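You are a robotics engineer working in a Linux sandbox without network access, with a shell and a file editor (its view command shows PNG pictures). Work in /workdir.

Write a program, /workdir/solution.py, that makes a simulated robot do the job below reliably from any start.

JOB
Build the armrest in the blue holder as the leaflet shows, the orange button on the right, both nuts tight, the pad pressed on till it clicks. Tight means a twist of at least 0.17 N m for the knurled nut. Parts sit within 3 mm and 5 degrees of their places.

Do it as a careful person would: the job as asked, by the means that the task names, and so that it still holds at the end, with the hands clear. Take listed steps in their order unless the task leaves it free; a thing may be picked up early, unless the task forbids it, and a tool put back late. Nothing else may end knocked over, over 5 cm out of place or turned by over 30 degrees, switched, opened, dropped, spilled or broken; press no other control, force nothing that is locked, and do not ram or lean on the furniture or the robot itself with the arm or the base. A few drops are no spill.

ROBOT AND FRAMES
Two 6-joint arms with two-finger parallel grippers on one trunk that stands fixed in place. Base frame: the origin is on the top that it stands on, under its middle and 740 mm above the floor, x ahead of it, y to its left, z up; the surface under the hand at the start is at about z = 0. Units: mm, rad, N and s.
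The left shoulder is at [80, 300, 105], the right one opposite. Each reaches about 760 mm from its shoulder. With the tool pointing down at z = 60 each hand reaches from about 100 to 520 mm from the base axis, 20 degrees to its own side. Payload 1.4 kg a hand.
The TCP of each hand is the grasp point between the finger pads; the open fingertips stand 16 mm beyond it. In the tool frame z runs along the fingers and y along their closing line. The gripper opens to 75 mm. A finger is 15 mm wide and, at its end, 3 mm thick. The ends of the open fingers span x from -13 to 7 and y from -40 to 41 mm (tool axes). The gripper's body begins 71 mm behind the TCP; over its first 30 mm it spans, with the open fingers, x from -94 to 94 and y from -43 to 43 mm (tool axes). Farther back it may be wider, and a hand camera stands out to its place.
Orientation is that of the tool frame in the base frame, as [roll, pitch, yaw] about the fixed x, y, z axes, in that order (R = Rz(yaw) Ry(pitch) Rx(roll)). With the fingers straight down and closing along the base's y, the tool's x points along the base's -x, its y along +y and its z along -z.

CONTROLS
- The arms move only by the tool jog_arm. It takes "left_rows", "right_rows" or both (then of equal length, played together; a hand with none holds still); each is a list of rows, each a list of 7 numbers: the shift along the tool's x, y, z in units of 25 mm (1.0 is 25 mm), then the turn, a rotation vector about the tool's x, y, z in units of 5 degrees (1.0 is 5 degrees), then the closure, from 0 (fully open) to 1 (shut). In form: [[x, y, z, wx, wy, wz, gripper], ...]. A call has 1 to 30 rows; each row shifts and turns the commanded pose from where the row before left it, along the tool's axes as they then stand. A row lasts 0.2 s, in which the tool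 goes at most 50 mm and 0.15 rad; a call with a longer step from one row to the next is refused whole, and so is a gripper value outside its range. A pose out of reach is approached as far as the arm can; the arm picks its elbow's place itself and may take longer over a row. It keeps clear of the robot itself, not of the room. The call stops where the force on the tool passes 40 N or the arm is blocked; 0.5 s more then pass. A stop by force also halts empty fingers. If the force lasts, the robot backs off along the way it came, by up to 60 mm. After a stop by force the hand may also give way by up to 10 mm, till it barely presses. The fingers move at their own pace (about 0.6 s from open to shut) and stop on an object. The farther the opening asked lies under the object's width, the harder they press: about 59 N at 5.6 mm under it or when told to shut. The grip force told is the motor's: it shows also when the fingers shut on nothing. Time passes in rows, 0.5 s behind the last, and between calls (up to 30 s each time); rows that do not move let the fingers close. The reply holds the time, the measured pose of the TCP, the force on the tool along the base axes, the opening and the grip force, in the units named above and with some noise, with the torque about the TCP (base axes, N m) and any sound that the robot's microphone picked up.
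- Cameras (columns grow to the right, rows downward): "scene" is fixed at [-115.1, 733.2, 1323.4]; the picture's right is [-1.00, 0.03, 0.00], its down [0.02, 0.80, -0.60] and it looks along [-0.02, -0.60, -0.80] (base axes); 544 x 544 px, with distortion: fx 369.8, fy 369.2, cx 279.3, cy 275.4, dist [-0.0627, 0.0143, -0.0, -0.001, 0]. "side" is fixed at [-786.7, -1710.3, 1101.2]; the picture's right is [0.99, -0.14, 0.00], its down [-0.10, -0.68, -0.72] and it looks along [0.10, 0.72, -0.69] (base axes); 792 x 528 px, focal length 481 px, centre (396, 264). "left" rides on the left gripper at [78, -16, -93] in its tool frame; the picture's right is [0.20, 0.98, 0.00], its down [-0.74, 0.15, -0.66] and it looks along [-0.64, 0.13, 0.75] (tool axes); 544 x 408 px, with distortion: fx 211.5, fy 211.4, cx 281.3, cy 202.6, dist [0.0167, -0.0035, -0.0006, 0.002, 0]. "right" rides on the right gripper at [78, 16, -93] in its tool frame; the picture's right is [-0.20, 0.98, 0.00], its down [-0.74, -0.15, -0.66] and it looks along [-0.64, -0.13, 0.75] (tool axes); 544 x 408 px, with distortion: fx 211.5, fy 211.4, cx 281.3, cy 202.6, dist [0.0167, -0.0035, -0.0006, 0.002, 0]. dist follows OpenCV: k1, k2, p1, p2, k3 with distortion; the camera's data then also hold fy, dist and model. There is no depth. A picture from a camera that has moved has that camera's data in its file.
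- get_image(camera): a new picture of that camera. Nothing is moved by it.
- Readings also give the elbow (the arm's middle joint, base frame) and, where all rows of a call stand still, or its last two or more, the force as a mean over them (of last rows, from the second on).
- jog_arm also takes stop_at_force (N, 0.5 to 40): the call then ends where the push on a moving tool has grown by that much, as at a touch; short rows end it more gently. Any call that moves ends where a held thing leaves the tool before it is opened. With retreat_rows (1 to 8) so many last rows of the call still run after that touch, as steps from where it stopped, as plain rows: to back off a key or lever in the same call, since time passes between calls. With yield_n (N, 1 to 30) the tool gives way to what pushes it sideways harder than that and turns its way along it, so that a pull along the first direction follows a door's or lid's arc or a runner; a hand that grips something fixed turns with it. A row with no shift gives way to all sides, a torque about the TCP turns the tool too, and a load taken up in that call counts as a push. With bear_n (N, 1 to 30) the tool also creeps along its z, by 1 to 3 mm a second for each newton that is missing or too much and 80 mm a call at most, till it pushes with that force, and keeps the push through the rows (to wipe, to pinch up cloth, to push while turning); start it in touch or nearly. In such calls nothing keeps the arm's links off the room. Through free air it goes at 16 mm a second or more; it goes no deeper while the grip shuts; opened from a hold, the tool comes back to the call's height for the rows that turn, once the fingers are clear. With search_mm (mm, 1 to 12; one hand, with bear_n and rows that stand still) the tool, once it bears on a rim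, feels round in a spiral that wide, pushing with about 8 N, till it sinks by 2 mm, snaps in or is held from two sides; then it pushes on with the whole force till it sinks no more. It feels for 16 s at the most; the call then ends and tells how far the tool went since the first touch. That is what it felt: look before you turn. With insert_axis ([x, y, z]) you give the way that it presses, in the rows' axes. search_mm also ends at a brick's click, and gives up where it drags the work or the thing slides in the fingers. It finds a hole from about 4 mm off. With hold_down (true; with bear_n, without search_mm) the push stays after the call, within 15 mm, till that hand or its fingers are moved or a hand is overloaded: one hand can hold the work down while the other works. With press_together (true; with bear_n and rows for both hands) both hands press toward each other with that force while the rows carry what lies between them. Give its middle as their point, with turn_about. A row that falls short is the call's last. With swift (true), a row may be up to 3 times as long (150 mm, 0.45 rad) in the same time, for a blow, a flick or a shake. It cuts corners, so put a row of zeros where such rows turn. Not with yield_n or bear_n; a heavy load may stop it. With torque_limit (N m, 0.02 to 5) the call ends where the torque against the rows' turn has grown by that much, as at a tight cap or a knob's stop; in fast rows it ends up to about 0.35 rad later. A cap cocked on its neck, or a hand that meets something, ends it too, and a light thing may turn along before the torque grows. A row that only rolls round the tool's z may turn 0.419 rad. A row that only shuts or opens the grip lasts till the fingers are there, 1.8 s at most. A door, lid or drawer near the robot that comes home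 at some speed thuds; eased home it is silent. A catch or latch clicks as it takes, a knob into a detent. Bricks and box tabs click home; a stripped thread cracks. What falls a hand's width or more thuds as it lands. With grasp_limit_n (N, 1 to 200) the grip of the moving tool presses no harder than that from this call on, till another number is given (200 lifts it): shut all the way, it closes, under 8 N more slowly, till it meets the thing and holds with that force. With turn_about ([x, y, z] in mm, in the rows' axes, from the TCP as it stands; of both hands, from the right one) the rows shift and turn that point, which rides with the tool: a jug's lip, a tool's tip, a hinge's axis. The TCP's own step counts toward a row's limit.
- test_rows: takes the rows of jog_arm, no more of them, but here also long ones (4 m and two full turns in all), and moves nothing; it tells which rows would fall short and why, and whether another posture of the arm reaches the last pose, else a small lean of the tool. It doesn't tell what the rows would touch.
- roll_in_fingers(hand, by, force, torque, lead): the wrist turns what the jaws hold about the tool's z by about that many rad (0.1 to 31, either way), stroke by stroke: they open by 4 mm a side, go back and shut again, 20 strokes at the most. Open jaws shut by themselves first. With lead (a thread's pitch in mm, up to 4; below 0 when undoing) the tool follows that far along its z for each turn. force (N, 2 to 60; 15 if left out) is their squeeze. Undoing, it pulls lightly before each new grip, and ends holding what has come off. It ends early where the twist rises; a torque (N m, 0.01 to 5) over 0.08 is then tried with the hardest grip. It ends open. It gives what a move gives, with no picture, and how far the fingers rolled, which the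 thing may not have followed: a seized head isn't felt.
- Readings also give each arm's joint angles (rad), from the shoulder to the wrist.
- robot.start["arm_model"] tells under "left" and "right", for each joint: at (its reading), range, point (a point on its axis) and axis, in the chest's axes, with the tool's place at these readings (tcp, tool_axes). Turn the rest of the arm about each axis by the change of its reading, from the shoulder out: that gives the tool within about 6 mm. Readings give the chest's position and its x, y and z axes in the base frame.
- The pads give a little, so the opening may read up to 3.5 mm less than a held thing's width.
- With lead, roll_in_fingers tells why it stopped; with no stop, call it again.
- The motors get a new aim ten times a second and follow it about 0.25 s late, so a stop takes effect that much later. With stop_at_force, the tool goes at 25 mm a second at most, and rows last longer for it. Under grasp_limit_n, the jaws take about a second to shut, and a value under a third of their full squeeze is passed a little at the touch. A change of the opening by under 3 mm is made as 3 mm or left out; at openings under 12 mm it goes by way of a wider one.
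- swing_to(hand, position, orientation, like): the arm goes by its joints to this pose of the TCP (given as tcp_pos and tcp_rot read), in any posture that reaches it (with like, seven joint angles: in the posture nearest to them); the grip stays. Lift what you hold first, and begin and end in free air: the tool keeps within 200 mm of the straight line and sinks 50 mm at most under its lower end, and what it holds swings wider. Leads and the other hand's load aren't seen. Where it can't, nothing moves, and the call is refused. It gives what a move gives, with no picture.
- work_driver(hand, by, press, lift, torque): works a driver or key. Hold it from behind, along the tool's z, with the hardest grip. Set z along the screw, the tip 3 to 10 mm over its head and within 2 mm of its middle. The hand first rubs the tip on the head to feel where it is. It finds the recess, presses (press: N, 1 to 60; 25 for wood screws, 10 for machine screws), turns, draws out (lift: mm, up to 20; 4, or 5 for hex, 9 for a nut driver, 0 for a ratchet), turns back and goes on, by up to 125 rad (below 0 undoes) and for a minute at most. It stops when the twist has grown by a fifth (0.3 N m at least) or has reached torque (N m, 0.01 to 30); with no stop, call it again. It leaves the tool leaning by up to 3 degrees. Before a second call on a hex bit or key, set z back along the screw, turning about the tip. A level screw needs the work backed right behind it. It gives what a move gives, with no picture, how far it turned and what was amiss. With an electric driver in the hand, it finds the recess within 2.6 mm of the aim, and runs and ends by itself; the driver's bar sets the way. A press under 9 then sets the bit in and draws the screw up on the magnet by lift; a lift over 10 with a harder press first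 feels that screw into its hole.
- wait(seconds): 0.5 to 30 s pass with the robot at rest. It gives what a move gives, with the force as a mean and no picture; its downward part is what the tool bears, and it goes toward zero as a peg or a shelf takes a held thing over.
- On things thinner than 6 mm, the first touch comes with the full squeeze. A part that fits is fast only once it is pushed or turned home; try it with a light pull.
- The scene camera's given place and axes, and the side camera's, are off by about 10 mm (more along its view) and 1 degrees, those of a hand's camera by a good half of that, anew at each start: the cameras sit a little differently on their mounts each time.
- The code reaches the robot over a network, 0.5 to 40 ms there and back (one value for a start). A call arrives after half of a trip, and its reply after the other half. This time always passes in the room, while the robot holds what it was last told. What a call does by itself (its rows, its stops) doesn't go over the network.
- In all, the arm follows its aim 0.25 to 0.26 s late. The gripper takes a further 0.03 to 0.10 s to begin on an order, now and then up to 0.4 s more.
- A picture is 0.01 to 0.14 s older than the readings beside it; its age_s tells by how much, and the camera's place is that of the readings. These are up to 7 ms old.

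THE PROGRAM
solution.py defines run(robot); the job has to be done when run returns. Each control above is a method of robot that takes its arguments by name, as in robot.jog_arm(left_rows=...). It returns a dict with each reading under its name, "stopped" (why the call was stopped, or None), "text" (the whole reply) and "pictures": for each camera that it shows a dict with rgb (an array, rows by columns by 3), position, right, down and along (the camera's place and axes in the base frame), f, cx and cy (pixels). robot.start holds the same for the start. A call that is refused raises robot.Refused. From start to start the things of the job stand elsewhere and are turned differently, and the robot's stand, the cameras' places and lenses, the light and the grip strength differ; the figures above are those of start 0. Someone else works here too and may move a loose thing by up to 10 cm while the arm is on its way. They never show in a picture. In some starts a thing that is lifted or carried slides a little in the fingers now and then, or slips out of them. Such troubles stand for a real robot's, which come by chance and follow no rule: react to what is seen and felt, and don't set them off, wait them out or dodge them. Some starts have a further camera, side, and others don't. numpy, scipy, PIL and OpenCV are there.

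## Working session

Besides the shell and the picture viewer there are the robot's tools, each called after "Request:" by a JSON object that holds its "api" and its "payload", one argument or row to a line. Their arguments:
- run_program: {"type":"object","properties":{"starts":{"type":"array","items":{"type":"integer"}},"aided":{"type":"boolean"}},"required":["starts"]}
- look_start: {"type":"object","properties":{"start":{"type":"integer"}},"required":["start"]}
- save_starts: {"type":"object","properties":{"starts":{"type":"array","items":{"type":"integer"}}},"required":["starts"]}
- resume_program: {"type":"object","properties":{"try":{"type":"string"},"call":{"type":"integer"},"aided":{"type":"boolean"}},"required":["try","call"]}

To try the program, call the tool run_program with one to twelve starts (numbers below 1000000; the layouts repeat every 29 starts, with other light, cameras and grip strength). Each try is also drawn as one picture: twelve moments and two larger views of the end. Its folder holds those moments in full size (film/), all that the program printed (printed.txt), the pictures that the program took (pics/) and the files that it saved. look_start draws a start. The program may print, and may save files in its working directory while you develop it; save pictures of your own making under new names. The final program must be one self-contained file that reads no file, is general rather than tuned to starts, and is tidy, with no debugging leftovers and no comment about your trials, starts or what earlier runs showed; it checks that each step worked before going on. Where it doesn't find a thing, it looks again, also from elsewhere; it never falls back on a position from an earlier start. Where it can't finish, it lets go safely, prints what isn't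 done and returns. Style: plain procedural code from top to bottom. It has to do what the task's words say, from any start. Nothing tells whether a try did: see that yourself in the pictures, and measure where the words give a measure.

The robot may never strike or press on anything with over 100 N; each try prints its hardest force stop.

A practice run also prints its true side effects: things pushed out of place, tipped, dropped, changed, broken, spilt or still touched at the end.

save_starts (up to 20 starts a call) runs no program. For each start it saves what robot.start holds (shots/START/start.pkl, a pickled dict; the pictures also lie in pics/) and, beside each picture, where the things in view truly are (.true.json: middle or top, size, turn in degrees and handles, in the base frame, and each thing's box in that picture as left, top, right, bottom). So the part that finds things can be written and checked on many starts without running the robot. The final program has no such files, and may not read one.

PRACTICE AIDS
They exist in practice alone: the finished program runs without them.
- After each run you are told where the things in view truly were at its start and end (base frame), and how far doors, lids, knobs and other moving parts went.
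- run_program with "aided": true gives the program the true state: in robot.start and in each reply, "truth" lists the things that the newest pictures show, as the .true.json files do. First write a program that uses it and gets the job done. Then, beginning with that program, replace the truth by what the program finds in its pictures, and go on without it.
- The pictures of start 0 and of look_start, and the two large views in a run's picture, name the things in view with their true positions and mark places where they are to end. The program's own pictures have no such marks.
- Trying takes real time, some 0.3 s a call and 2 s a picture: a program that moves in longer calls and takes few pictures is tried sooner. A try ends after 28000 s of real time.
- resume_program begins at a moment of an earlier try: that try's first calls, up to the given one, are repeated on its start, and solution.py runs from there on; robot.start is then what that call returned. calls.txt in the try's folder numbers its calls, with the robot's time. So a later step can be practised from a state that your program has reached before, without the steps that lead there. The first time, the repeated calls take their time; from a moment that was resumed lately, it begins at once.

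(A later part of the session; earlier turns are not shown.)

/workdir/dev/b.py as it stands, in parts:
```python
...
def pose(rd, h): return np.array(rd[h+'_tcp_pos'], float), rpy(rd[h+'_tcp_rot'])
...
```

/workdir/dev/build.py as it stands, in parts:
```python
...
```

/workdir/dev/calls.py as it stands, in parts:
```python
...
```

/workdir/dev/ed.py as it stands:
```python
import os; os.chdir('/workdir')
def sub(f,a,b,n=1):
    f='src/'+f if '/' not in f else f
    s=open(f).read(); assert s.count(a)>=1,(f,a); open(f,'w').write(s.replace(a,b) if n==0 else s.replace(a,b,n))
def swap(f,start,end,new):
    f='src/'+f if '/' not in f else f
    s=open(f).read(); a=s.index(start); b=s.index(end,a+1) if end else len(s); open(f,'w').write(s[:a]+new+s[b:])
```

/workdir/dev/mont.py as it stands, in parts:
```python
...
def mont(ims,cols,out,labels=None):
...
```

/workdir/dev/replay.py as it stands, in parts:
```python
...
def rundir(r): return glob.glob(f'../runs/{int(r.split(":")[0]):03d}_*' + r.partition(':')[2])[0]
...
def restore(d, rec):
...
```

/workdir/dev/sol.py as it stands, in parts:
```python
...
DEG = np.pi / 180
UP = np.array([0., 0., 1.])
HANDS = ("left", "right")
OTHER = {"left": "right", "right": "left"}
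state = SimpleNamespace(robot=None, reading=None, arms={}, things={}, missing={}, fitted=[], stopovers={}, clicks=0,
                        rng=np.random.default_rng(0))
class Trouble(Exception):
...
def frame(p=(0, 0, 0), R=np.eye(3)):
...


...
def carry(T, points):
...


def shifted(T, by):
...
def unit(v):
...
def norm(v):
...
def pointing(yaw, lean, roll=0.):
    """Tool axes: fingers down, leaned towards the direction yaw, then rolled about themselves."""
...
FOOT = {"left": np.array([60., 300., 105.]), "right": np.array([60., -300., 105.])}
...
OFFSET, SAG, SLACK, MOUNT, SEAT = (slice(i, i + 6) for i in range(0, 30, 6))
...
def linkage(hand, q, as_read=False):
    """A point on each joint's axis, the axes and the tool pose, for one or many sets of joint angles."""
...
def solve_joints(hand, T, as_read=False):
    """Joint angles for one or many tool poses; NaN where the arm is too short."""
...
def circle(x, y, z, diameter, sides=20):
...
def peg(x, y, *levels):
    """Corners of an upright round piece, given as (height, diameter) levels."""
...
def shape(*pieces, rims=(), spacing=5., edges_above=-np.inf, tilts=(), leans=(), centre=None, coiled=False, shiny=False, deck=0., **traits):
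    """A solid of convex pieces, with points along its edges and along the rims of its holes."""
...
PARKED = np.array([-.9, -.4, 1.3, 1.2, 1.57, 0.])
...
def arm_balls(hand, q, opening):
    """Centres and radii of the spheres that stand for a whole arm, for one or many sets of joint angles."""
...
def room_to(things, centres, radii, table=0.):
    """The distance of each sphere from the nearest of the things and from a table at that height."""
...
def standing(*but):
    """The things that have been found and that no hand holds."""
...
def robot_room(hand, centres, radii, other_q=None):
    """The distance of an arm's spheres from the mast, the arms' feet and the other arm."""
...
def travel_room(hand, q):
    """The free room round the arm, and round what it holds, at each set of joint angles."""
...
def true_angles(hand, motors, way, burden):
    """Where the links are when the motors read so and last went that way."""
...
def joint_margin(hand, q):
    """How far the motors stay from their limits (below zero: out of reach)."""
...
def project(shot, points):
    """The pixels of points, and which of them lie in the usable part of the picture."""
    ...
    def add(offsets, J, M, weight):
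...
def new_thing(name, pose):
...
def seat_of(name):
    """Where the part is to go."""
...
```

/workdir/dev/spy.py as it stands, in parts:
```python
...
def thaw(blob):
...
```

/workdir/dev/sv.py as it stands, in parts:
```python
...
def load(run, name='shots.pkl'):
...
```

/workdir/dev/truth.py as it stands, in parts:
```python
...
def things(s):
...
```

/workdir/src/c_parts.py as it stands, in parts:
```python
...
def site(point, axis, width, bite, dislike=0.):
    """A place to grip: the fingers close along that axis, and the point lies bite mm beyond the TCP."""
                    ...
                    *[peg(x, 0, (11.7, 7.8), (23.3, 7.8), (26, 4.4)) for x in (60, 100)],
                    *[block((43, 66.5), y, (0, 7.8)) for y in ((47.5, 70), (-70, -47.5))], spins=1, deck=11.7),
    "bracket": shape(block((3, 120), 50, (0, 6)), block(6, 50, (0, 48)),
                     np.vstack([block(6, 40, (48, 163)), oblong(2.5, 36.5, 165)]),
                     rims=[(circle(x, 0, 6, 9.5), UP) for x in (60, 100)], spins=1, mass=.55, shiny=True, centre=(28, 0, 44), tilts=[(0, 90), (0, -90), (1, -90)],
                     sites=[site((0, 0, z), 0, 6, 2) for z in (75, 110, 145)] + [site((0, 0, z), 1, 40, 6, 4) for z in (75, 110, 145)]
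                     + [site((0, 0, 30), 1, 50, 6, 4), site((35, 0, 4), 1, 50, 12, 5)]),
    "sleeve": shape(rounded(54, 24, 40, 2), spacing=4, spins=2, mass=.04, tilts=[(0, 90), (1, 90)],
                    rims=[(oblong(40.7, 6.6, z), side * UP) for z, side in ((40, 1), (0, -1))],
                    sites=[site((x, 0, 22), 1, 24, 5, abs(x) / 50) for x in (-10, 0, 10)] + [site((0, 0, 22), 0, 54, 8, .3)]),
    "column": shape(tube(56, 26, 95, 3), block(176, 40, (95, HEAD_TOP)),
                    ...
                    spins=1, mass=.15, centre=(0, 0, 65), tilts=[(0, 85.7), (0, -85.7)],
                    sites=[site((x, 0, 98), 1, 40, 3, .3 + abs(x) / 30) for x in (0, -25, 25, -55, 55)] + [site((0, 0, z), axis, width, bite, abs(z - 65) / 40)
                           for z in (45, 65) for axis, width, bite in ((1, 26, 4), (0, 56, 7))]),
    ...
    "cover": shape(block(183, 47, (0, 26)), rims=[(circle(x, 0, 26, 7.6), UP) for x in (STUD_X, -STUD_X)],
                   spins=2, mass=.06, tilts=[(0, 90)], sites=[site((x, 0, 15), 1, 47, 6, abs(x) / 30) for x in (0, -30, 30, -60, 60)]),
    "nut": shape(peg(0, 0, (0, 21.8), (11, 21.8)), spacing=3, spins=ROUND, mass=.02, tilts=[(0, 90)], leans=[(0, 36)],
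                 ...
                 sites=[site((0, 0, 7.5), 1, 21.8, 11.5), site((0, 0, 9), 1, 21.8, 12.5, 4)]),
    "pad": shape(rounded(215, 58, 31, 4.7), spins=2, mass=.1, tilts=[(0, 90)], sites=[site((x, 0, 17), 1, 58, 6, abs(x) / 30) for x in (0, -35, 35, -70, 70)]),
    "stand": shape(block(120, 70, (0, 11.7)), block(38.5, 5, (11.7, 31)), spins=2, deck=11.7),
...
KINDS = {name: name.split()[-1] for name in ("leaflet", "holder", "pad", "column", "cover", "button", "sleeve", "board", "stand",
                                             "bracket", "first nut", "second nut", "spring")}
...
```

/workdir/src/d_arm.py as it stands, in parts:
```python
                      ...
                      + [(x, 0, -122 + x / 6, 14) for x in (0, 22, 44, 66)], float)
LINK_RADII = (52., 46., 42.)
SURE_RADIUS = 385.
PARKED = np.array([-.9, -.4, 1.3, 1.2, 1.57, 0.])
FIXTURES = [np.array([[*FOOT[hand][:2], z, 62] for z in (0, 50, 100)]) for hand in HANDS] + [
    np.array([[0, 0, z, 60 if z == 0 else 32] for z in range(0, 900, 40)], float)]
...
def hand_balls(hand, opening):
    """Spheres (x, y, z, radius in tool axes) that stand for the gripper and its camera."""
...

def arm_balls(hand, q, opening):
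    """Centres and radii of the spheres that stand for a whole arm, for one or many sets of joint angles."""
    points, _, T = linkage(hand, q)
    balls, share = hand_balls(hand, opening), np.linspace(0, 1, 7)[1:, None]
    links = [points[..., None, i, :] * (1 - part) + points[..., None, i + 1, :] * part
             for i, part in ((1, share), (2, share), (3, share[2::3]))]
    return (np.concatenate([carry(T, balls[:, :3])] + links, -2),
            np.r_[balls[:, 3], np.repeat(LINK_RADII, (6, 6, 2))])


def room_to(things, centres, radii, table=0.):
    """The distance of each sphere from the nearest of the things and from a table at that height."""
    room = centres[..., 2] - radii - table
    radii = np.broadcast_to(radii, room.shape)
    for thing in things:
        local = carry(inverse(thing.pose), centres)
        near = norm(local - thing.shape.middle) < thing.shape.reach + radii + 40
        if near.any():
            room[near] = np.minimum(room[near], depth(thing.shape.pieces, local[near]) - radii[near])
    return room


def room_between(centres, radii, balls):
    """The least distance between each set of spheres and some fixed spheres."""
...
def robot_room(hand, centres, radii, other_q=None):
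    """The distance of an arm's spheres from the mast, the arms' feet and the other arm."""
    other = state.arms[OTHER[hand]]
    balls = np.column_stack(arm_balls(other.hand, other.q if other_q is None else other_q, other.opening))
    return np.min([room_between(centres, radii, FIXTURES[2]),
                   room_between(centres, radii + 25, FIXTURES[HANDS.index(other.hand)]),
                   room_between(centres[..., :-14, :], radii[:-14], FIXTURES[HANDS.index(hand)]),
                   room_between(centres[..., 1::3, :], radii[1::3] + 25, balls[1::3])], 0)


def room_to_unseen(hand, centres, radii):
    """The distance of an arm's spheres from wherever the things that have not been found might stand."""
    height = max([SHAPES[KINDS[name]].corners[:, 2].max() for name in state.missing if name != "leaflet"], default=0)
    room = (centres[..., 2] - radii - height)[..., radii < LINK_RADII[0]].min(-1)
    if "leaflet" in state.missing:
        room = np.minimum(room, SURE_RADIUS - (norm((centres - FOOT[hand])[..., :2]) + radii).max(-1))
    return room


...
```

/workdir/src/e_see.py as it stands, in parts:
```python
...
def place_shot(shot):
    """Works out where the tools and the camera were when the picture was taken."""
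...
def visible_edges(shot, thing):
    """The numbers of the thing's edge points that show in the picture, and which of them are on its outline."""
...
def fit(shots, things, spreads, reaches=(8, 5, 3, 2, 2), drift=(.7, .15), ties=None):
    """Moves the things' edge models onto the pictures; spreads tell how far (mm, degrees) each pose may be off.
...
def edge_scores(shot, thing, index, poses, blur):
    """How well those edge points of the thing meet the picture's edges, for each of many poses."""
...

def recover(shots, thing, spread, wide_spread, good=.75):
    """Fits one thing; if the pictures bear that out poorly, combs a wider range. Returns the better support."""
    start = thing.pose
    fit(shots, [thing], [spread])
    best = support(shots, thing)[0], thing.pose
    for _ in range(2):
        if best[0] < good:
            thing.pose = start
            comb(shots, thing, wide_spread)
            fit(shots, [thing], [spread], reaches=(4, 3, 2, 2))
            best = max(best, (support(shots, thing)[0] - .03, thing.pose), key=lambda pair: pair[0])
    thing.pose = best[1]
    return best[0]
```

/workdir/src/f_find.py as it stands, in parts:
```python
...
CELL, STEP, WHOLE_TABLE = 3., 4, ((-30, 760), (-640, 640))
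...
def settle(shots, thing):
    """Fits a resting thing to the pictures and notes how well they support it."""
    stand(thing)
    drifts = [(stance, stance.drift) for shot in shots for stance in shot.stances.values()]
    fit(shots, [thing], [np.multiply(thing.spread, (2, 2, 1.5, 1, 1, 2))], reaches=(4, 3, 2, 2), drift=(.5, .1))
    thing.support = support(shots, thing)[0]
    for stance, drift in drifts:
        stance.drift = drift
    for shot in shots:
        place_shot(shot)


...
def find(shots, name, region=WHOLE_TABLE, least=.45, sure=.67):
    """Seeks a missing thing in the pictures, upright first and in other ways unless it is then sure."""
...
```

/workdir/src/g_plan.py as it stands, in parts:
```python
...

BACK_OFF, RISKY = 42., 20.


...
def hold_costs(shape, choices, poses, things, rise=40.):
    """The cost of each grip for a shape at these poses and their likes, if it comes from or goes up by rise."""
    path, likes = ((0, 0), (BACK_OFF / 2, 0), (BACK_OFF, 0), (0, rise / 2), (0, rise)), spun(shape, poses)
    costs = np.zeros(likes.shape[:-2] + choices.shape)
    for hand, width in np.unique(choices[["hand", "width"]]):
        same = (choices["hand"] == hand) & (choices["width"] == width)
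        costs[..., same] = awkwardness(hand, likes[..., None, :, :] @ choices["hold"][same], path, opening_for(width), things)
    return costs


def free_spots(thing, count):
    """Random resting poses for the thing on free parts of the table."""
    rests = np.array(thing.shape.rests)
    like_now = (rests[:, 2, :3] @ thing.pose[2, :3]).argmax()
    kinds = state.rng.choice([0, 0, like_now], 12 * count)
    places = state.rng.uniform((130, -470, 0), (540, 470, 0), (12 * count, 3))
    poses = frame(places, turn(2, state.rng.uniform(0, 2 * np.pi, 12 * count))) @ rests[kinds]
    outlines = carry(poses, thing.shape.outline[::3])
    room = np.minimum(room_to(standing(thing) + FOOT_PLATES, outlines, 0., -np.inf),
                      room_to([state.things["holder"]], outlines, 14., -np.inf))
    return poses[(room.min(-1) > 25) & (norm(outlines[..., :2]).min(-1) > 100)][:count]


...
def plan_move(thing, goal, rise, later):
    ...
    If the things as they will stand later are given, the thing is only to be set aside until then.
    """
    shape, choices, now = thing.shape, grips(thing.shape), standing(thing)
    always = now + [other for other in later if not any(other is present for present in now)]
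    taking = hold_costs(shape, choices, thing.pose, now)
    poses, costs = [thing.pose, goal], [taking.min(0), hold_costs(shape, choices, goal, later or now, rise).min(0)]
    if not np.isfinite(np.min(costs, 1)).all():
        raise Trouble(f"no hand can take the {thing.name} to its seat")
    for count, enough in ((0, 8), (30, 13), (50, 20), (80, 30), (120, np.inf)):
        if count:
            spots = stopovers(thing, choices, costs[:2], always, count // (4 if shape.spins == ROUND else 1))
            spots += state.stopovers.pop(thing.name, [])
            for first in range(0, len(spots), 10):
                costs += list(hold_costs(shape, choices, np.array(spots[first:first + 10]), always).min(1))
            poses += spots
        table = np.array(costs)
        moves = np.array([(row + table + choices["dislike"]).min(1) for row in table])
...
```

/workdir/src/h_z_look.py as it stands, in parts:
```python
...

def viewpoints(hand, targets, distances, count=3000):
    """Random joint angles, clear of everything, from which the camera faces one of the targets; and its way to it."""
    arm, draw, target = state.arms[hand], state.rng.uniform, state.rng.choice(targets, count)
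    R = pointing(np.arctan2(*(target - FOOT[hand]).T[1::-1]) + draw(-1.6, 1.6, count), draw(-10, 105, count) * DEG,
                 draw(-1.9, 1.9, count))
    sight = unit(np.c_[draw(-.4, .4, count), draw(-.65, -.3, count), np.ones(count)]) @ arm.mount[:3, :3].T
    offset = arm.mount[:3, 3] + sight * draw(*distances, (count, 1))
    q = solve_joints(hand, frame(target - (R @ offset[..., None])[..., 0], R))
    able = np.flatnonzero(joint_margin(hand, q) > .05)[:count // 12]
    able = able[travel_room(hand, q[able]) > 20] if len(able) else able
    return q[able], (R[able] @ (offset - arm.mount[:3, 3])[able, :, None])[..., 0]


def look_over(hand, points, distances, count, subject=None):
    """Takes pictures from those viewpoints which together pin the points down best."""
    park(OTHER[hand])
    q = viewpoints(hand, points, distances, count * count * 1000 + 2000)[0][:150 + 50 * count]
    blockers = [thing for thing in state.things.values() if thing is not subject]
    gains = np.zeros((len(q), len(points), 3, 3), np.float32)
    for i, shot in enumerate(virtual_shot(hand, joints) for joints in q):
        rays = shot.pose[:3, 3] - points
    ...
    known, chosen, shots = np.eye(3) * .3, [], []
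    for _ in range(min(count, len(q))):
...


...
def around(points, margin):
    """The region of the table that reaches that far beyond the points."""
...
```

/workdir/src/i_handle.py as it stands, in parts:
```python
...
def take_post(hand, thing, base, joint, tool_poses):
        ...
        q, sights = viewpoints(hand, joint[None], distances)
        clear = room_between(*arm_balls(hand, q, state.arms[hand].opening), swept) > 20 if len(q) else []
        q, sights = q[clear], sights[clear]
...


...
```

View /workdir/view/a.png

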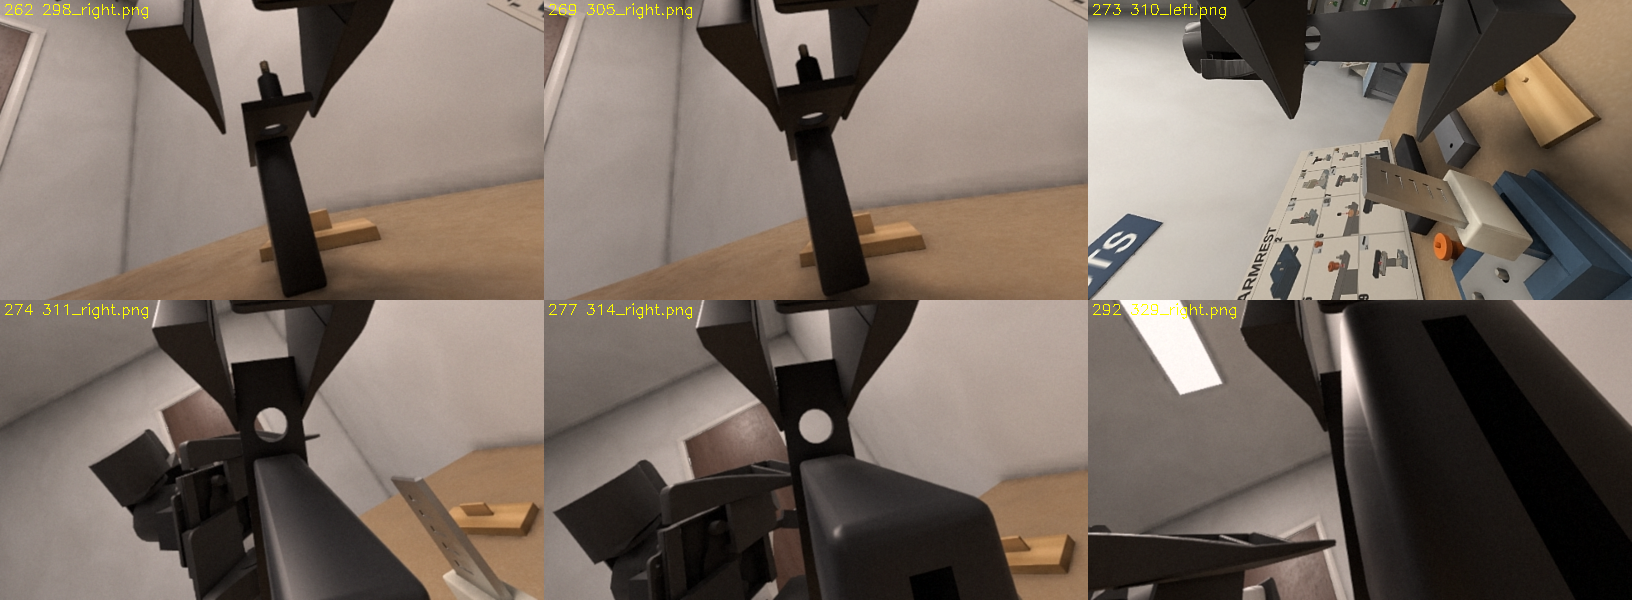

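```bash
cd /workdir; grep -h "^move" runs/031*/log.txt | cut -c1-60 | grep "bracket" ; grep -h SHORT runs/031*/log.txt | cut -c40-170; cat > /tmp/e.py <<'EOF'
import sys; sys.path.insert(0,'/workdir/dev')
from ed import *
sub('c_parts.py','''for y in ((47.5, 70), (-70, -47.5))], spins=1''','''for y in ((47.5, 70), (-70, -47.5))],
                    *[peg(55.5, y, (7.8, 10), (10, 10)) for y in (59, -59)], spins=1''')
sub('c_parts.py','''[site((0, 0, z), 1, 40, 6, 4) for z in (75, 110, 145)]
                     + [site((0, 0, 30), 1, 50, 6, 4), site((35, 0, 4), 1, 50, 12, 5)]),''','''[site((0, 0, z), 1, 40, 6) for z in (75, 110, 145)]
                     + [site((x, 0, 3), 2, 6, 2) for x in (40, 80)] + [site((0, 0, 30), 1, 50, 6), site((35, 0, 4), 1, 50, 12, 5)]),''')
sub('c_parts.py','site((x, 0, 98), 1, 40, 3, .3 + abs(x) / 30)','site((x, 0, 98), 1, 40, 3, .3)')
sub('c_parts.py','site((0, 0, z), axis, width, bite, abs(z - 65) / 40)','site((0, 0, z), axis, width, bite)')
sub('c_parts.py','site((x, 0, 15), 1, 47, 6, abs(x) / 30)','site((x, 0, 15), 1, 47, 6)')
sub('c_parts.py','site((x, 0, 17), 1, 58, 6, abs(x) / 30)','site((x, 0, 17), 1, 58, 6)')
sub('c_parts.py','site((x, 0, 22), 1, 24, 5, abs(x) / 50)','site((x, 0, 22), 1, 24, 5)')
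sub('g_plan.py','''    costs = np.zeros(likes.shape[:-2] + choices.shape)
''','''    levers = np.cross(choices["hold"][:, :3, 1], shape.centre - carry(choices["hold"], (0, 0, 5))[:, 0])
    costs = abs(likes[..., 2, :3] @ levers.T) * shape.mass / SWING_LOAD
''')
sub('g_plan.py','costs[..., same] = awkwardness','costs[..., same] += awkwardness')
sub('g_plan.py','BACK_OFF, RISKY = 42., 20.\n','BACK_OFF, RISKY = 42., 30.\nSWING_LOAD = 2.  # kg mm about the closing line that count as one unit of cost, since they make a part swing in the fingers\n')
sub('g_plan.py','''    kinds = state.rng.choice([0, 0, like_now], 12 * count)''','''    kinds = state.rng.choice([0, 0, like_now, like_now, *range(len(rests) if like_now else 1)], 12 * count)''')
sub('g_plan.py','((0, 8), (30, 13), (50, 20), (80, 30), (120, np.inf))','((0, 8), (30, 14), (50, 24), (80, 45), (120, np.inf))')
# viewpoints in small batches
swap('h_z_look.py','def viewpoints','def look_over','''def viewpoints(hand, targets, distances, wanted=200):
    """Random joint angles, clear of everything, from which the camera faces one of the targets; and its way to it."""
    arm, draw, count, found = state.arms[hand], state.rng.uniform, 2000, np.zeros((0, 9))
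    for _ in range(wanted // 15):
        target = state.rng.choice(targets, count)
        R = pointing(np.arctan2(*(target - FOOT[hand]).T[1::-1]) + draw(-1.6, 1.6, count), draw(-10, 105, count) * DEG,
                     draw(-1.9, 1.9, count))
        sight = unit(np.c_[draw(-.4, .4, count), draw(-.65, -.3, count), np.ones(count)]) @ arm.mount[:3, :3].T
        sight *= draw(*distances, (count, 1))
        q = solve_joints(hand, frame(target - (R @ (arm.mount[:3, 3] + sight)[..., None])[..., 0], R))
        able = np.flatnonzero(joint_margin(hand, q) > .05)[:250]
        able = able[travel_room(hand, q[able]) > 20]
        found = np.vstack([found, np.c_[q[able], (R[able] @ sight[able, :, None])[..., 0]]])
        if len(found) >= wanted:
            break
    return found[:wanted, :6], found[:wanted, 6:]


''')
sub('h_z_look.py','viewpoints(hand, points, distances, count * count * 1000 + 2000)[0][:150 + 50 * count]','viewpoints(hand, points, distances, 150 + 50 * count)[0]')
sub('i_handle.py','''> 20 if len(q) else []''','''> 20''')
# per-view alignment
sub('e_see.py','''def recover(shots''','''def align(shot, things, span=7.):
    """Corrects the camera's place, across its line of sight and by up to span, so that resting things match best."""
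    sight = unit(carry(things[0].pose, things[0].shape.middle) - shot.pose[:3, 3])
    across = unit(np.cross(sight, shot.pose[:3, 1]))
    steps = np.stack(np.meshgrid(*[np.linspace(-span, span, 21)] * 2), -1).reshape(-1, 2)
    shifts, score = steps @ np.array([across, np.cross(sight, across)]), 0
    for thing in things:
        index = visible_edges(shot, thing)[0]
        score = score + edge_scores(shot, thing, index[::len(index) // 300 + 1], shifted(thing.pose, shifts), 1.4)
    stance = shot.stances[shot.hand]
    stance.drift = stance.drift - np.r_[shifts[((score.clip(0) + 200) / (1 + (norm(steps) / span) ** 2 / 2)).argmax()], 0, 0, 0]
    place_shot(shot)


def recover(shots''')
sub('f_find.py','''    fit(shots, [thing], [np.multiply(thing.spread, (2, 2, 1.5, 1, 1, 2))], reaches=(4, 3, 2, 2), drift=(.5, .1))
''','''    close = [shot for shot in shots if norm(carry(thing.pose, thing.shape.middle) - shot.pose[:3, 3]) < 200]
    for shot in close:
        align(shot, [thing])
    fit(shots, [thing], [np.multiply(thing.spread, (2, 2, 1.5, 1, 1, 2))], reaches=(4, 3, 2, 2),
        drift=(.5 + 1.5 * len(close) / max(len(shots), 1), .1))
''')
EOF
python /tmp/e.py; python dev/build.py; cd dev;  export OPENBLAS_NUM_THREADS=1; cat > ft.py <<'EOF'
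"""ft.py RUN:glob ... replays finds"""
from sv import *
NM={'fir':'first nut','sec':'second nut',**{n[:3]:n for n in KINDS if 'nut' not in n}}
for a in sys.argv[1:]:
    run,g=a.split(':'); run=os.path.basename(glob.glob(f'../runs/*{run}')[-1])
    for f in sorted(glob.glob(f'../runs/{run}/find_{g}*'),key=lambda f:int(f.split('_')[-2]))[:int(os.environ.get('N',99))]:
        shots=load(run,os.path.basename(f)); name=NM[f[-7:-4]]
        if len(shots)>int(os.environ.get('MAX',3)): continue
        state.things.pop(name,None); last=state.missing.get(name); print(os.path.basename(f)[5:-8],len(shots),end=' ')
        find(shots,name,around(last,20 if len(shots)<=3 else 150) if last is not None else WHOLE_TABLE,least=.42,sure=1)
EOF
python ft.py 031_start117:* 031_start122:*spr 031_start127:*fir | cut -c1-170
```

```text
move bracket left 7.5 40.0 None [-0.64  0.   -0.77]
move bracket left 9.1 6.0 [238.   455.78   0.  ] [ 0.5   0. 
move bracket left 3.4 6.0 None [-0.64  0.   -0.77]
move bracket right 4.2 6.0 None [-0.57  0.   -0.82]
move bracket left 3.5 6.0 None [ 0.64  0.   -0.77]
move bracket left 6.7 6.0 [302.22 283.45   0.  ] [-0.5   0. 
move bracket right 3.2 6.0 None [-0.91  0.   -0.42]
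move bracket left 6.4 6.0 [ 328.3  -292.45    0.  ] [-0.91  
move bracket right 3.3 6.0 None [-0.77  0.   -0.64]
s far as the arm can: row 14 (row 14: the arm would meet the robot's body; short by 9.0 mm and 0.017 rad)
s far as the arm can: row 8 (row 8: the arm would meet the robot's body; short by 15.0 mm and 0.052 rad)
s far as the arm can: row 2 (row 2: the arm would meet the robot's body; short by 15.0 mm and 0.052 rad)
88 3   button     2  | [280 -85  20] y85 t0 c0.52 s0.82 m0.43 | [286 -87  13] y46 t78 c0.45 s0.24 m0.09 | [279 -87  18] y-123 t162 c0.46 s0.22 m0.09
127 3   button     3  | [280 -85  19] y53 t0 c0.42 s0.81 m0.34 | [284 -80  24] y-36 t78L c0.42 s0.29 m0.10 | [278 -84  19] y-154 t162 c0.42 s0.27 m0.10
165 3   button     4  | [281 -85  20] y85 t0 c0.46 s0.82 m0.38 | [283 -81  25] y-26 t77L c0.46 s0.24 m0.09 | [279 -88  19] y-85 t162 c0.44 s0.22 m0.08
202 3   button     5  | [281 -85  19] y-122 t0 c0.50 s0.78 m0.39 | [276 -81  28] y-63 t164L c0.48 s0.26 m0.11 | [276 -85  25] y88 t79L c0.37 s0.26 m0.08
298 3   sleeve     6  | [314 127  27] y32 t90 c0.29 s0.40 m0.10 | [301 140  21] y-40 t0 c0.26 s0.28 m0.07
327 3   sleeve     8  | [319 124  21] y-43 t0 c0.49 s0.86 m0.42 | [313 126  27] y-36 t90 c0.43 s0.43 m0.16 | [321 117  13] y179 t90 c0.40 s0.27 m0.09
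423 3   button     9  | [ 427 -351   19] y-13 t0 c0.53 s0.79 m0.42 | [ 424 -351   18] y-148 t162 c0.47 s0.24 m0.10 | [ 432 -351   24] y129 t77L c0.45 s0.17 m0.06
458 3   spring     10  | [269 103   6] y95 t0 c0.65 s0.73 m0.47 | [270 104   6] y115 t90 c0.62 s0.53 m0.28
537 3   first nut  11  | [ 166 -274    6] y-12 t0 c0.66 s0.77 m0.51 | [ 167 -274    7] y-138 t37L c0.61 s0.45 m0.23 | [ 166 -274    9] y36 t90 c0.53 s0.48 m0.22
559 3   first nut  12  | [186 -74   6] y-46 t0 c0.52 s0.74 m0.39 | [186 -76   9] y60 t39L c0.53 s0.39 m0.18 | [189 -74  11] y-73 t90 c0.52 s0.30 m0.13
566 3   first nut  14  | [187 -75   6] y-24 t0 c0.59 s0.76 m0.45 | [186 -74   8] y2 t31L c0.53 s0.42 m0.19 | [186 -74  10] y168 t90 c0.50 s0.36 m0.15
574 3   first nut  15  | [187 -73   6] y122 t0 c0.66 s0.82 m0.54 | [187 -73   8] y-50 t33L c0.58 s0.47 m0.23 | [185 -72  12] y-169 t90 c0.55 s0.30 m0.14
723 3   second nut 16  | [ 163 -156    6] y50 t0 c0.56 s0.75 m0.42 | [ 162 -156   11] y-109 t33L c0.52 s0.42 m0.19 | [ 163 -157   11] y48 t90 c0.52 s0.39 m0.17
752 3   second nut 17  | [ 164 -156    6] y-156 t0 c0.56 s0.76 m0.43 | [ 162 -153    6] y16 t38L c0.55 s0.46 m0.21 | [ 164 -156   10] y40 t90 c0.52 s0.39 m0.17
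783 3   second nut 18  | [ 164 -155    6] y37 t0 c0.51 s0.76 m0.39 | [ 164 -155   10] y19 t90 c0.52 s0.43 m0.19 | [ 164 -154   11] y167 t35L c0.54 s0.34 m0.15
813 3   second nut 19  | [ 163 -156    6] y-134 t0 c0.60 s0.74 m0.44 | [ 163 -156    9] y-130 t36L c0.58 s0.43 m0.21 | [ 163 -158   10] y28 t90 c0.52 s0.39 m0.18
842 3   second nut 20  | [ 165 -156    6] y55 t0 c0.63 s0.78 m0.49 | [ 163 -156   10] y48 t90 c0.51 s0.39 m0.17 | [ 164 -157   12] y83 t37L c0.55 s0.36 m0.17
871 3   second nut 22  | [ 163 -156    5] y130 t0 c0.53 s0.74 m0.39 | [ 161 -157   10] y-143 t36L c0.51 s0.39 m0.17 | [ 161 -154   11] y13 t90 c0.47 s0.28 m0.11
902 3   second nut 23  | [ 165 -157    6] y-21 t0 c0.63 s0.73 m0.46 | [ 163 -155   11] y-94 t35L c0.59 s0.46 m0.23 | [ 160 -154   11] y71 t90 c0.56 s0.42 m0.20
327 3   spring     23  | [119 -93   6] y-57 t0 c0.24 s0.26 m0.06 | [119 -95   6] y-179 t90 c0.24 s0.21 m0.04
357 3   spring     24  | [ 110 -159    7] y15 t0 c0.60 s0.69 m0.42 | [ 110 -158    5] y27 t90 c0.61 s0.30 m0.16
425 3   spring     25  | [333 261   5] y-31 t1L c0.55 s0.84 m0.23 | [317 248   6] y2 t90 c0.24 s0.15 m0.02
439 3   spring     26  | [315 252   4] y96 t90 c0.24 s0.35 m0.03 | [326 255   1] y-148 t0L c0.25 s0.07 m0.01
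454 3   spring     27  | [326 264   7] y0 t88L c0.31 s0.33 m0.04 | [316 249   6] y-175 t0 c0.26 s0.18 m0.02
469 3   spring     28  | [330 259   5] y-171 t4L c0.22 s0.28 m0.03 | [316 247   5] y98 t90 c0.20 s0.34 m0.03
486 3   spring     29  | [329 141  16] y101 t90 c0.28 s0.35 m0.08 | [331 141  16] y54 t0 c0.24 s0.32 m0.08
515 3   spring     29 
531 3   spring     30  | [496 365   5] y-76 t0 c0.67 s0.65 m0.44 | [496 365   5] y-170 t90 c0.69 s0.47 m0.28
596 3   spring     31  | [328 256   7] y35 t2L c0.38 s0.47 m0.09 | [325 253   3] y-15 t90L c0.36 s0.00 m0.00
628 3   spring     32 
656 3   spring     32 
575 3   first nut  33  | [ 222 -307   11] y-80 t37L c0.53 s0.77 m0.34 | [ 224 -308   11] y45 t90 c0.45 s0.36 m0.14 | [ 222 -307    7] y-84 t0 c0.54 s0.39 m0.11
749 3   first nut  35  | [430 261  28] y153 t1L c0.24 s0.15 m0.03 | [428 265  23] y126 t90 c0.23 s0.17 m0.03 | [455 256  23] y-63 t90 c0.20 s0.35 m0.03
854 3   first nut  36  | [426 270  24] y-153 t40L c0.22 s0.40 m0.08 | [428 266  18] y-1 t0 c0.23 s0.17 m0.04 | [458 254  23] y118 t90 c0.21 s0.39 m0.03
1016 3   first nut  38  | [461 256  22] y116 t90 c0.21 s0.35 m0.06 | [432 256  23] y27 t90 c0.25 s0.21 m0.04 | [435 249  33] y-153 t89L c0.20 s0.20 m0.04
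```

```bash
cd /workdir/dev; export OPENBLAS_NUM_THREADS=1; sed -n '133,146p' ../runs/031_start122/log.txt | cut -c1-170; python calls.py 31:122 505 510 | cut -c1-260; python - <<'EOF'
exec(open('replay.py').read().split("if __name__")[0])
def path_of(d,n,hand):
    L=pickle.load(open(d+'/log.pkl','rb'))[0]; x=[e for e in L if e['n']==n][0]; p=[e for e in L if e['n']<n and e['name']!='get_image'][-1]
    T=frame(p['r'][hand+'_tcp_pos'],Rotation.from_euler('xyz',p['r'][hand+'_tcp_rot']).as_matrix()); out=[]
    for r in x['kw'][hand+'_rows']:
        T=T@frame(np.array(r[:3])*25,Rotation.from_rotvec(np.array(r[3:6])*5*DEG).as_matrix()); out.append(solve_joints(hand,T,True))
    return np.array(out)
d=rundir('31:120'); thaw(open(d+'/ck_survey.pkl','rb').read()); state.arms['right'].q=PARKED
for n in (116,126):
    q=path_of(d,n,'left'); c,r=arm_balls('left',q+state.arms['left'].errors[OFFSET]*0,75)
    print(n,q[-1],linkage('left',q[-1],True)[2][:3,3],robot_room('left',c,r).round())
    P=linkage('left',q[-1],True)[0]; print(P.round().tolist(), linkage('left',q[-1],True)[2][:3,:3].round(1).tolist())
d=rundir('31:122'); thaw(open(d+'/ck_button.pkl','rb').read())
L=pickle.load(open(d+'/log.pkl','rb'))[0]; sp=new_thing('spring',seat_of('spring'))
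for x in L:
    if 470<x['n']<=509 and x['name']=='jog_arm':
        h=[h for h in HANDS if h+'_rows' in x['kw']][0]; q=path_of(d,x['n'],h)+state.arms[h].errors[OFFSET]; c,r=arm_balls(h,q,x['r'][h+'_width'])
        print(x['n'],h[0],room_to([sp],c,r,-1e3).min().round(),room_to([state.things['column']],c,r,-1e3).min().round(),end=' | ')
EOF
```

```text
  spring     179  | [326 255   4] y-171 t0L c0.22 s0.18 m0.02 | [315 251   6] y100 t90 c0.20 s0.18 m0.02
Trying again: the spring is not where it was.
  spring     182  | [325 137   4] y135 t0L c0.30 s0.77 m0.12 | [338 148  17] y-136 t90 c0.31 s0.40 m0.10 | [340 146  18] y125 t0 c0.30 s0.32 m0.09
  spring     184  | [329 140  16] y94 t90 c0.28 s0.35 m0.08 | [332 142  17] y54 t0 c0.24 s0.25 m0.06
Trying again: the spring is not where it was.
  spring     199  | [377 252   5] y86 t90 c0.24 s0.46 m0.09 | [341 250   7] y17 t89L c0.33 s0.61 m0.09 | [379 248   5] y25 t0 c0.23 s0.48 m0.06
   SOUND 509 heard: thud
  spring     201 
Trying again: the spring is not where it was.
  spring     204  | [496 365   6] y-27 t0 c0.65 s0.68 m0.44
  spring     205  | [496 366   5] y-76 t0 c0.67 s0.59 m0.40 | [496 366   5] y-170 t90 c0.69 s0.47 m0.28
  inspect spring left 3 [495.8 365.7   4.9] 0 False 0.59
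move spring left 3.8 10.8 None [-0.64  0.   -0.77]
  pick spring [ 0.59 60.69] [ 0.18 -0.37  0.3   0.   -0.    0.01] 533
505 871.6 r 24 m [1.16 0.4  1.53 1.06 1.73 1.41] p [204.9, 79.4, 75.5] F [-3.6, -5.9, -1.4] [0.14, 0.02, 0.09] 45.2 0.1
507 873.4 r 6 m [0.94 0.29 1.8  0.55 1.61 1.55] p [298.3, 86.6, 72.6] F [4.6, 6.5, 0.6] [-0.15, 0.0, 0.02] 45.2 0.1 the right forearm leant on something, up to 12 N
509 882.9 r 25 m [-0.89 -0.42  1.29  1.17  1.62 -0.04] p [214.1, -504.8, 400.9] F [1.6, 1.6, -2.7] [-0.02, -0.13, 0.0] 45.2 0.2 heard: thud
510 887.2 l 17 m [-0.14  0.25  1.97  0.6   0.77 -0.6 ] p [420.3, 247.4, 53.6] F [-1.8, -1.1, 2.4] [0.06, 0.14, 0.06] 33.0 0.1
116 [ 0.41 -0.55  2.48  1.22  1.53  0.83] [136.7  222.77  62.55] [151. 153. 157. 163. 151. 139. 127. 115. 105.  86.  63.  41.  18.  -2.  -2.]
[[60.0, 300.0, 105.0], [78.0, 292.0, 105.0], [-49.0, 348.0, 329.0], [181.0, 247.0, 301.0], [180.0, 247.0, 227.0], [180.0, 247.0, 227.0]] [[-0.9, -0.4, -0.0], [-0.4, 0.9, -0.0], [0.0, -0.0, -1.0]]
126 [-0.12 -0.67  2.6   0.99  1.17  0.69] [192.88 224.54  64.97] [65. 74. 71. 66. 60. 48. 36. 25. 25.]
[[60.0, 300.0, 105.0], [80.0, 302.0, 105.0], [-84.0, 283.0, 311.0], [165.0, 312.0, 283.0], [182.0, 314.0, 211.0], [182.0, 314.0, 211.0]] [[-0.7, -0.6, 0.3], [-0.7, 0.6, -0.4], [0.1, -0.4, -0.9]]
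472 l 1036.0 21.0 | 474 l 1050.0 32.0 | 476 l 1083.0 31.0 | 478 l 1081.0 22.0 | 480 l 1082.0 30.0 | 481 l 1052.0 27.0 | 483 l 1041.0 20.0 | 485 l 1037.0 32.0 | 487 l 1061.0 22.0 | 489 l 1074.0 35.0 | 491 l 1066.0 27.0 | 493 l 1077.0 23.0 | 495 l 16.0 15.0 | 497 l 1059.0 22.0 | 498 l 1095.0 1095.0 | 499 r 1060.0 25.0 | 501 r 1077.0 24.0 | 503 r 1041.0 17.0 | 505 r 1043.0 20.0 | 507 r 1052.0 19.0 | 509 r 1087.0 19.0 | 
```

```bash
cd /workdir/dev; export OPENBLAS_NUM_THREADS=1; cat > odd.py <<'EOF'
"""odd.py RUNGLOB: unusual lines of replies"""
import sys,glob,pickle,re,os
for d in sorted(glob.glob('../runs/'+sys.argv[1]+'*')):
    if not os.path.exists(d+'/log.pkl'): continue
    L=pickle.load(open(d+'/log.pkl','rb')); L=L[0] if isinstance(L,tuple) else L
    for x in L:
        if 'r' not in x or x.get('name')=='get_image': continue
        for l in x['r']['text'].split('\n'):
            if l.strip() and not l.startswith(('t:','left_','right_','chest','left joints','right joints')) and re.search(sys.argv[2] if len(sys.argv)>2 else '.',l): print(d[8:],x['n'],l[:110])
EOF
python odd.py 0 "leant|touch|bump|struck|hit|scrap|brush" | head -30; python - <<'EOF'
exec(open('replay.py').read().split("if __name__")[0])
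d=rundir('31:122'); thaw(open(d+'/ck_button.pkl','rb').read())
L=pickle.load(open(d+'/log.pkl','rb'))[0]
for n in (505,507):
    r=[x for x in L if x['n']==n][0]['r']; h='right'
    q=solve_joints(h,frame(r[h+'_tcp_pos'],Rotation.from_euler('xyz',r[h+'_tcp_rot']).as_matrix()),True); q=true_angles(h,q,0*q,np.zeros(4))
    c,rad=arm_balls(h,q,45); print(q,linkage(h,q)[0].round().tolist())
    for t in standing():
        m=room_to([t],c,rad,-1e3)
        if m.min()<45: print(n,t.name,m.min().round(),m.argmin()-len(m),c[m.argmin()].round(),rad[m.argmin()])
EOF
python - <<'EOF'
import cv2,glob
from mont import mont
fs=sorted(glob.glob('../runs/031_start122/film/*'))
print([f.split('/')[-1] for f in fs])
a=cv2.imread('../shots/0/pics/000_side.png'); b=cv2.imread('../start0/pics/000_scene.png')
cv2.imwrite('../view/a.png',cv2.resize(b[60:330,130:430],None,fx=3.2,fy=3.2,interpolation=cv2.INTER_CUBIC))
EOF
```

```text
031_start116 407 the right forearm leant on something, up to 13 N
031_start117 561 the right forearm leant on something, up to 16 N
031_start117 567 the right forearm leant on something, up to 7 N
031_start117 740 the right forearm leant on something, up to 9 N
031_start117 804 the right forearm leant on something, up to 10 N
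031_start117 806 the right forearm leant on something, up to 8 N
031_start117 808 the right forearm leant on something, up to 9 N
031_start117 810 the right forearm leant on something, up to 9 N
031_start117 831 the right forearm leant on something, up to 5 N
031_start117 843 the right forearm leant on something, up to 6 N
031_start122 277 the left forearm leant on something, up to 21 N
031_start122 279 the left forearm leant on something, up to 22 N
031_start122 503 the right forearm leant on something, up to 15 N
031_start122 507 the right forearm leant on something, up to 12 N
031_start127 994 the right forearm leant on something, up to 7 N
[1.14 0.42 1.53 1.07 1.67 1.45] [[62.0, -302.0, 104.0], [70.0, -284.0, 104.0], [109.0, -185.0, 346.0], [214.0, 42.0, 312.0], [219.0, 50.0, 239.0], [219.0, 50.0, 239.0]]
505 board 43.0 -61 [197.  54.  52.] 1.5
505 column 22.0 -1 [219.  50. 239.] 42.0
[0.91 0.31 1.81 0.56 1.56 1.59] [[62.0, -302.0, 104.0], [74.0, -286.0, 104.0], [117.0, -221.0, 357.0], [266.0, -31.0, 282.0], [287.0, -6.0, 216.0], [287.0, -6.0, 216.0]]
507 cover 21.0 -60 [297.  60.  49.] 2.0
507 column 25.0 -15 [212. 109. 168.] 22.0
['00_0s.png', '01_38s.png', '02_65s.png', '03_150s.png', '04_218s.png', '05_272s.png', '06_381s.png', '07_478s.png', '08_663s.png', '09_912s.png', '10_1019s.png', '11_1168s.png']
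```

```bash
cd /workdir/dev; export OPENBLAS_NUM_THREADS=1; cat > body.py <<'EOF'
exec(open('replay.py').read().split("if __name__")[0])
C=[]
for run in ('31:117','31:127','31:122','31:116'):
    d=rundir(run); F=pickle.load(open(d+'/log.pkl','rb'))[1]
    for rec in F:
        sh=pickle.loads(rec['shots'])
        if len(sh)!=2: continue
        for k,s in enumerate(sh):
            s=SimpleNamespace(**s); far=s.stances[OTHER[s.hand]]; thaw(rec['state']); P=linkage(far.hand,far.q)[0]
            px,seen=project(s,P[[3,4]])
            if seen.all() and (px[:,0]>60).all() and (px[:,0]<480).all() and (px[:,1]>40).all(): C.append((d,rec,k,px,np.round(far.q,1)))
seen=set(); ims=[]
for d,rec,k,px,q in C:
    key=(d,tuple(np.round(q*2)))
    if key in seen: continue
    seen.add(key); s=restore(d,rec)[0][k]; far=s.stances[OTHER[s.hand]]
    im=cv2.resize((255*(s.rgb[:,:,::-1]/255.)**.55).astype(np.uint8),None,fx=1,fy=1)
    c,r=arm_balls(far.hand,far.q,far.opening)
    for x,rr in zip(c,r):
        if rr<13: continue
        v=unit(x-s.pose[:3,3]); a=unit(np.cross(v,UP)); b=np.cross(v,a); t=np.linspace(0,2*np.pi,40)[:,None]
        p,ok=project(s,x+rr*(np.cos(t)*a+np.sin(t)*b))
        for u in p[ok]: cv2.circle(im,tuple(u.round().astype(int)),0,(0,255,0) if rr>40 else (0,160,255),-1)
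    ims.append(im[::-1,::-1].copy())
print(len(C),len(ims)); mont(ims[:9],3,'../view/a.png',list(range(9)))
EOF
python body.py
```

```text
113 20
```

View /workdir/view/a.png

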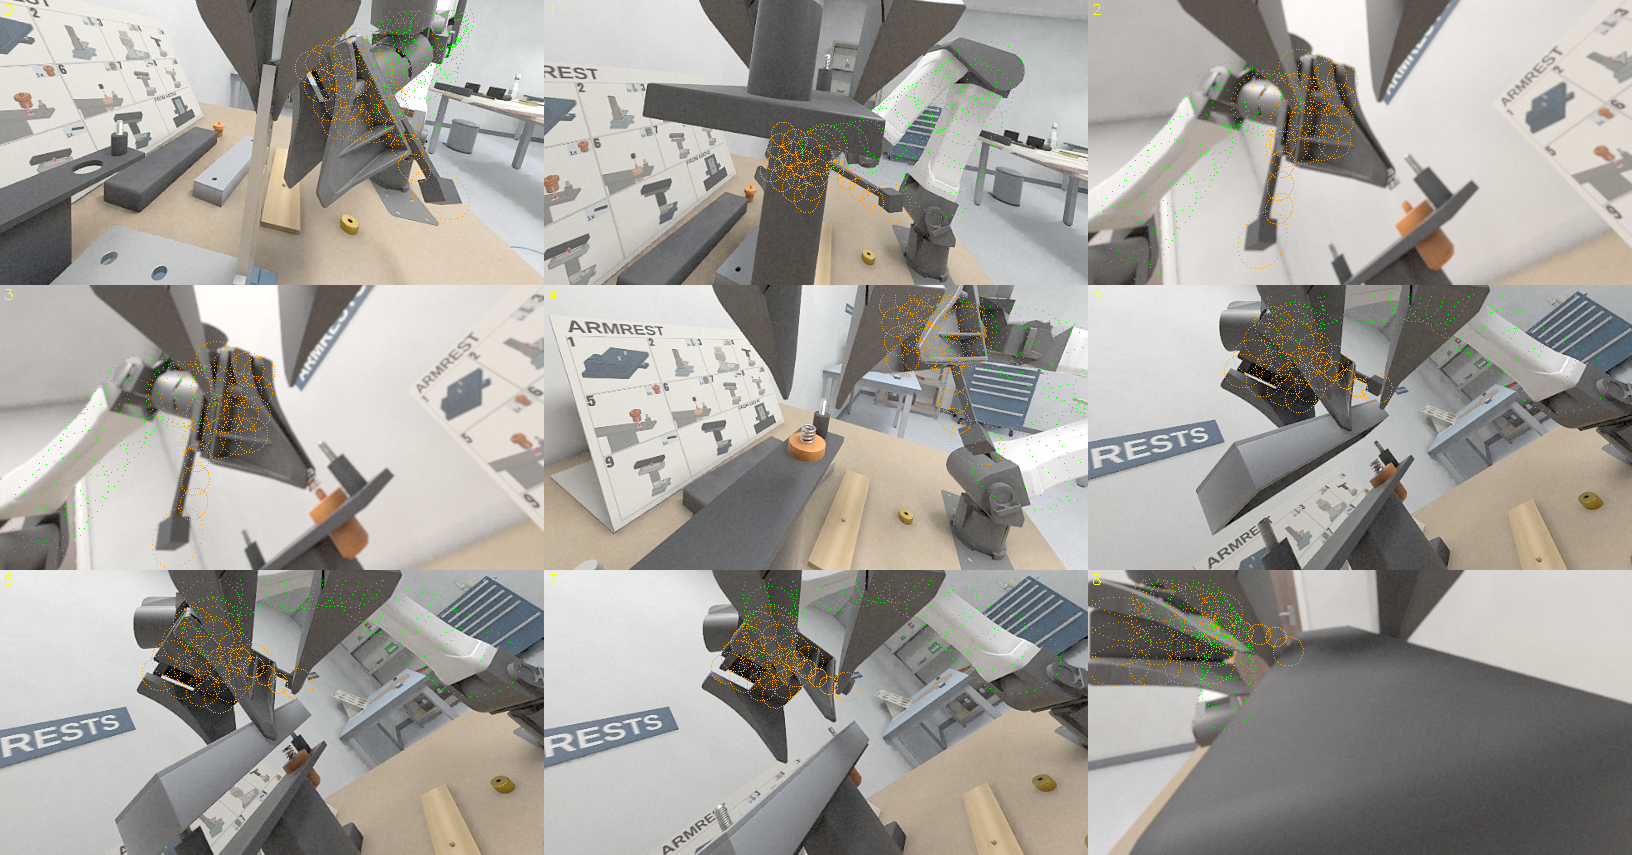

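```bash
cd /workdir; cat > /tmp/e.py <<'EOF'
import sys; sys.path.insert(0,'/workdir/dev')
from ed import *
swap('d_arm.py','def arm_balls','def room_to(','''def arm_balls(hand, q, opening):
    """Centres and radii of the spheres that stand for a whole arm, for one or many sets of joint angles."""
    points, axes, T = linkage(hand, q)
    balls = hand_balls(hand, opening)
    starts = points[..., LINK_BALLS[:, 0].astype(int), :]
    along = unit(points[..., LINK_BALLS[:, 0].astype(int) + 1, :] - starts)
    links = starts + LINK_BALLS[:, 1:2] * along + LINK_BALLS[:, 2:3] * np.cross(along, axes[..., 1:2, :])
    return np.concatenate([carry(T, balls[:, :3]), links], -2), np.r_[balls[:, 3], LINK_BALLS[:, 3]]


''')
sub('d_arm.py','LINK_RADII = (52., 46., 42.)\n','''# Spheres round the links: the joint before, the distances along the link and towards its back, and the radius.
UPPER_ARM_RADIUS = 50.
LINK_BALLS = np.array([(3, 37, 0, 40), (3, 74, 0, 38), (3, 74, 42, 36), (3, 74, 68, 38), (3, 35, 38, 32)]
                      + [(2, 252 - 40 * i, 9.8 * i, 40) for i in range(6)] + [(2, 20, 35, 46)]
                      + [(1, 44 * i, 0, UPPER_ARM_RADIUS) for i in range(1, 7)])
''')
sub('d_arm.py','room_between(centres[..., :-14, :], radii[:-14], FIXTURES[HANDS.index(hand)])','room_between(centres[..., :-13, :], radii[:-13] + 10, FIXTURES[HANDS.index(hand)])')
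sub('d_arm.py','radii < LINK_RADII[0]','radii < UPPER_ARM_RADIUS')
EOF
python /tmp/e.py; python dev/build.py; cd dev;  export OPENBLAS_NUM_THREADS=1; sed -i 's/if rr>40 else/if rr>30 else/; s/if rr<13: continue/if rr<20: continue/; s/mont(ims\[:9\],3/mont([cv2.resize(ims[i],None,fx=1.4,fy=1.4) for i in (1,2,5,7,10,12)],2/' body.py; python body.py
```

```text
113 20
```

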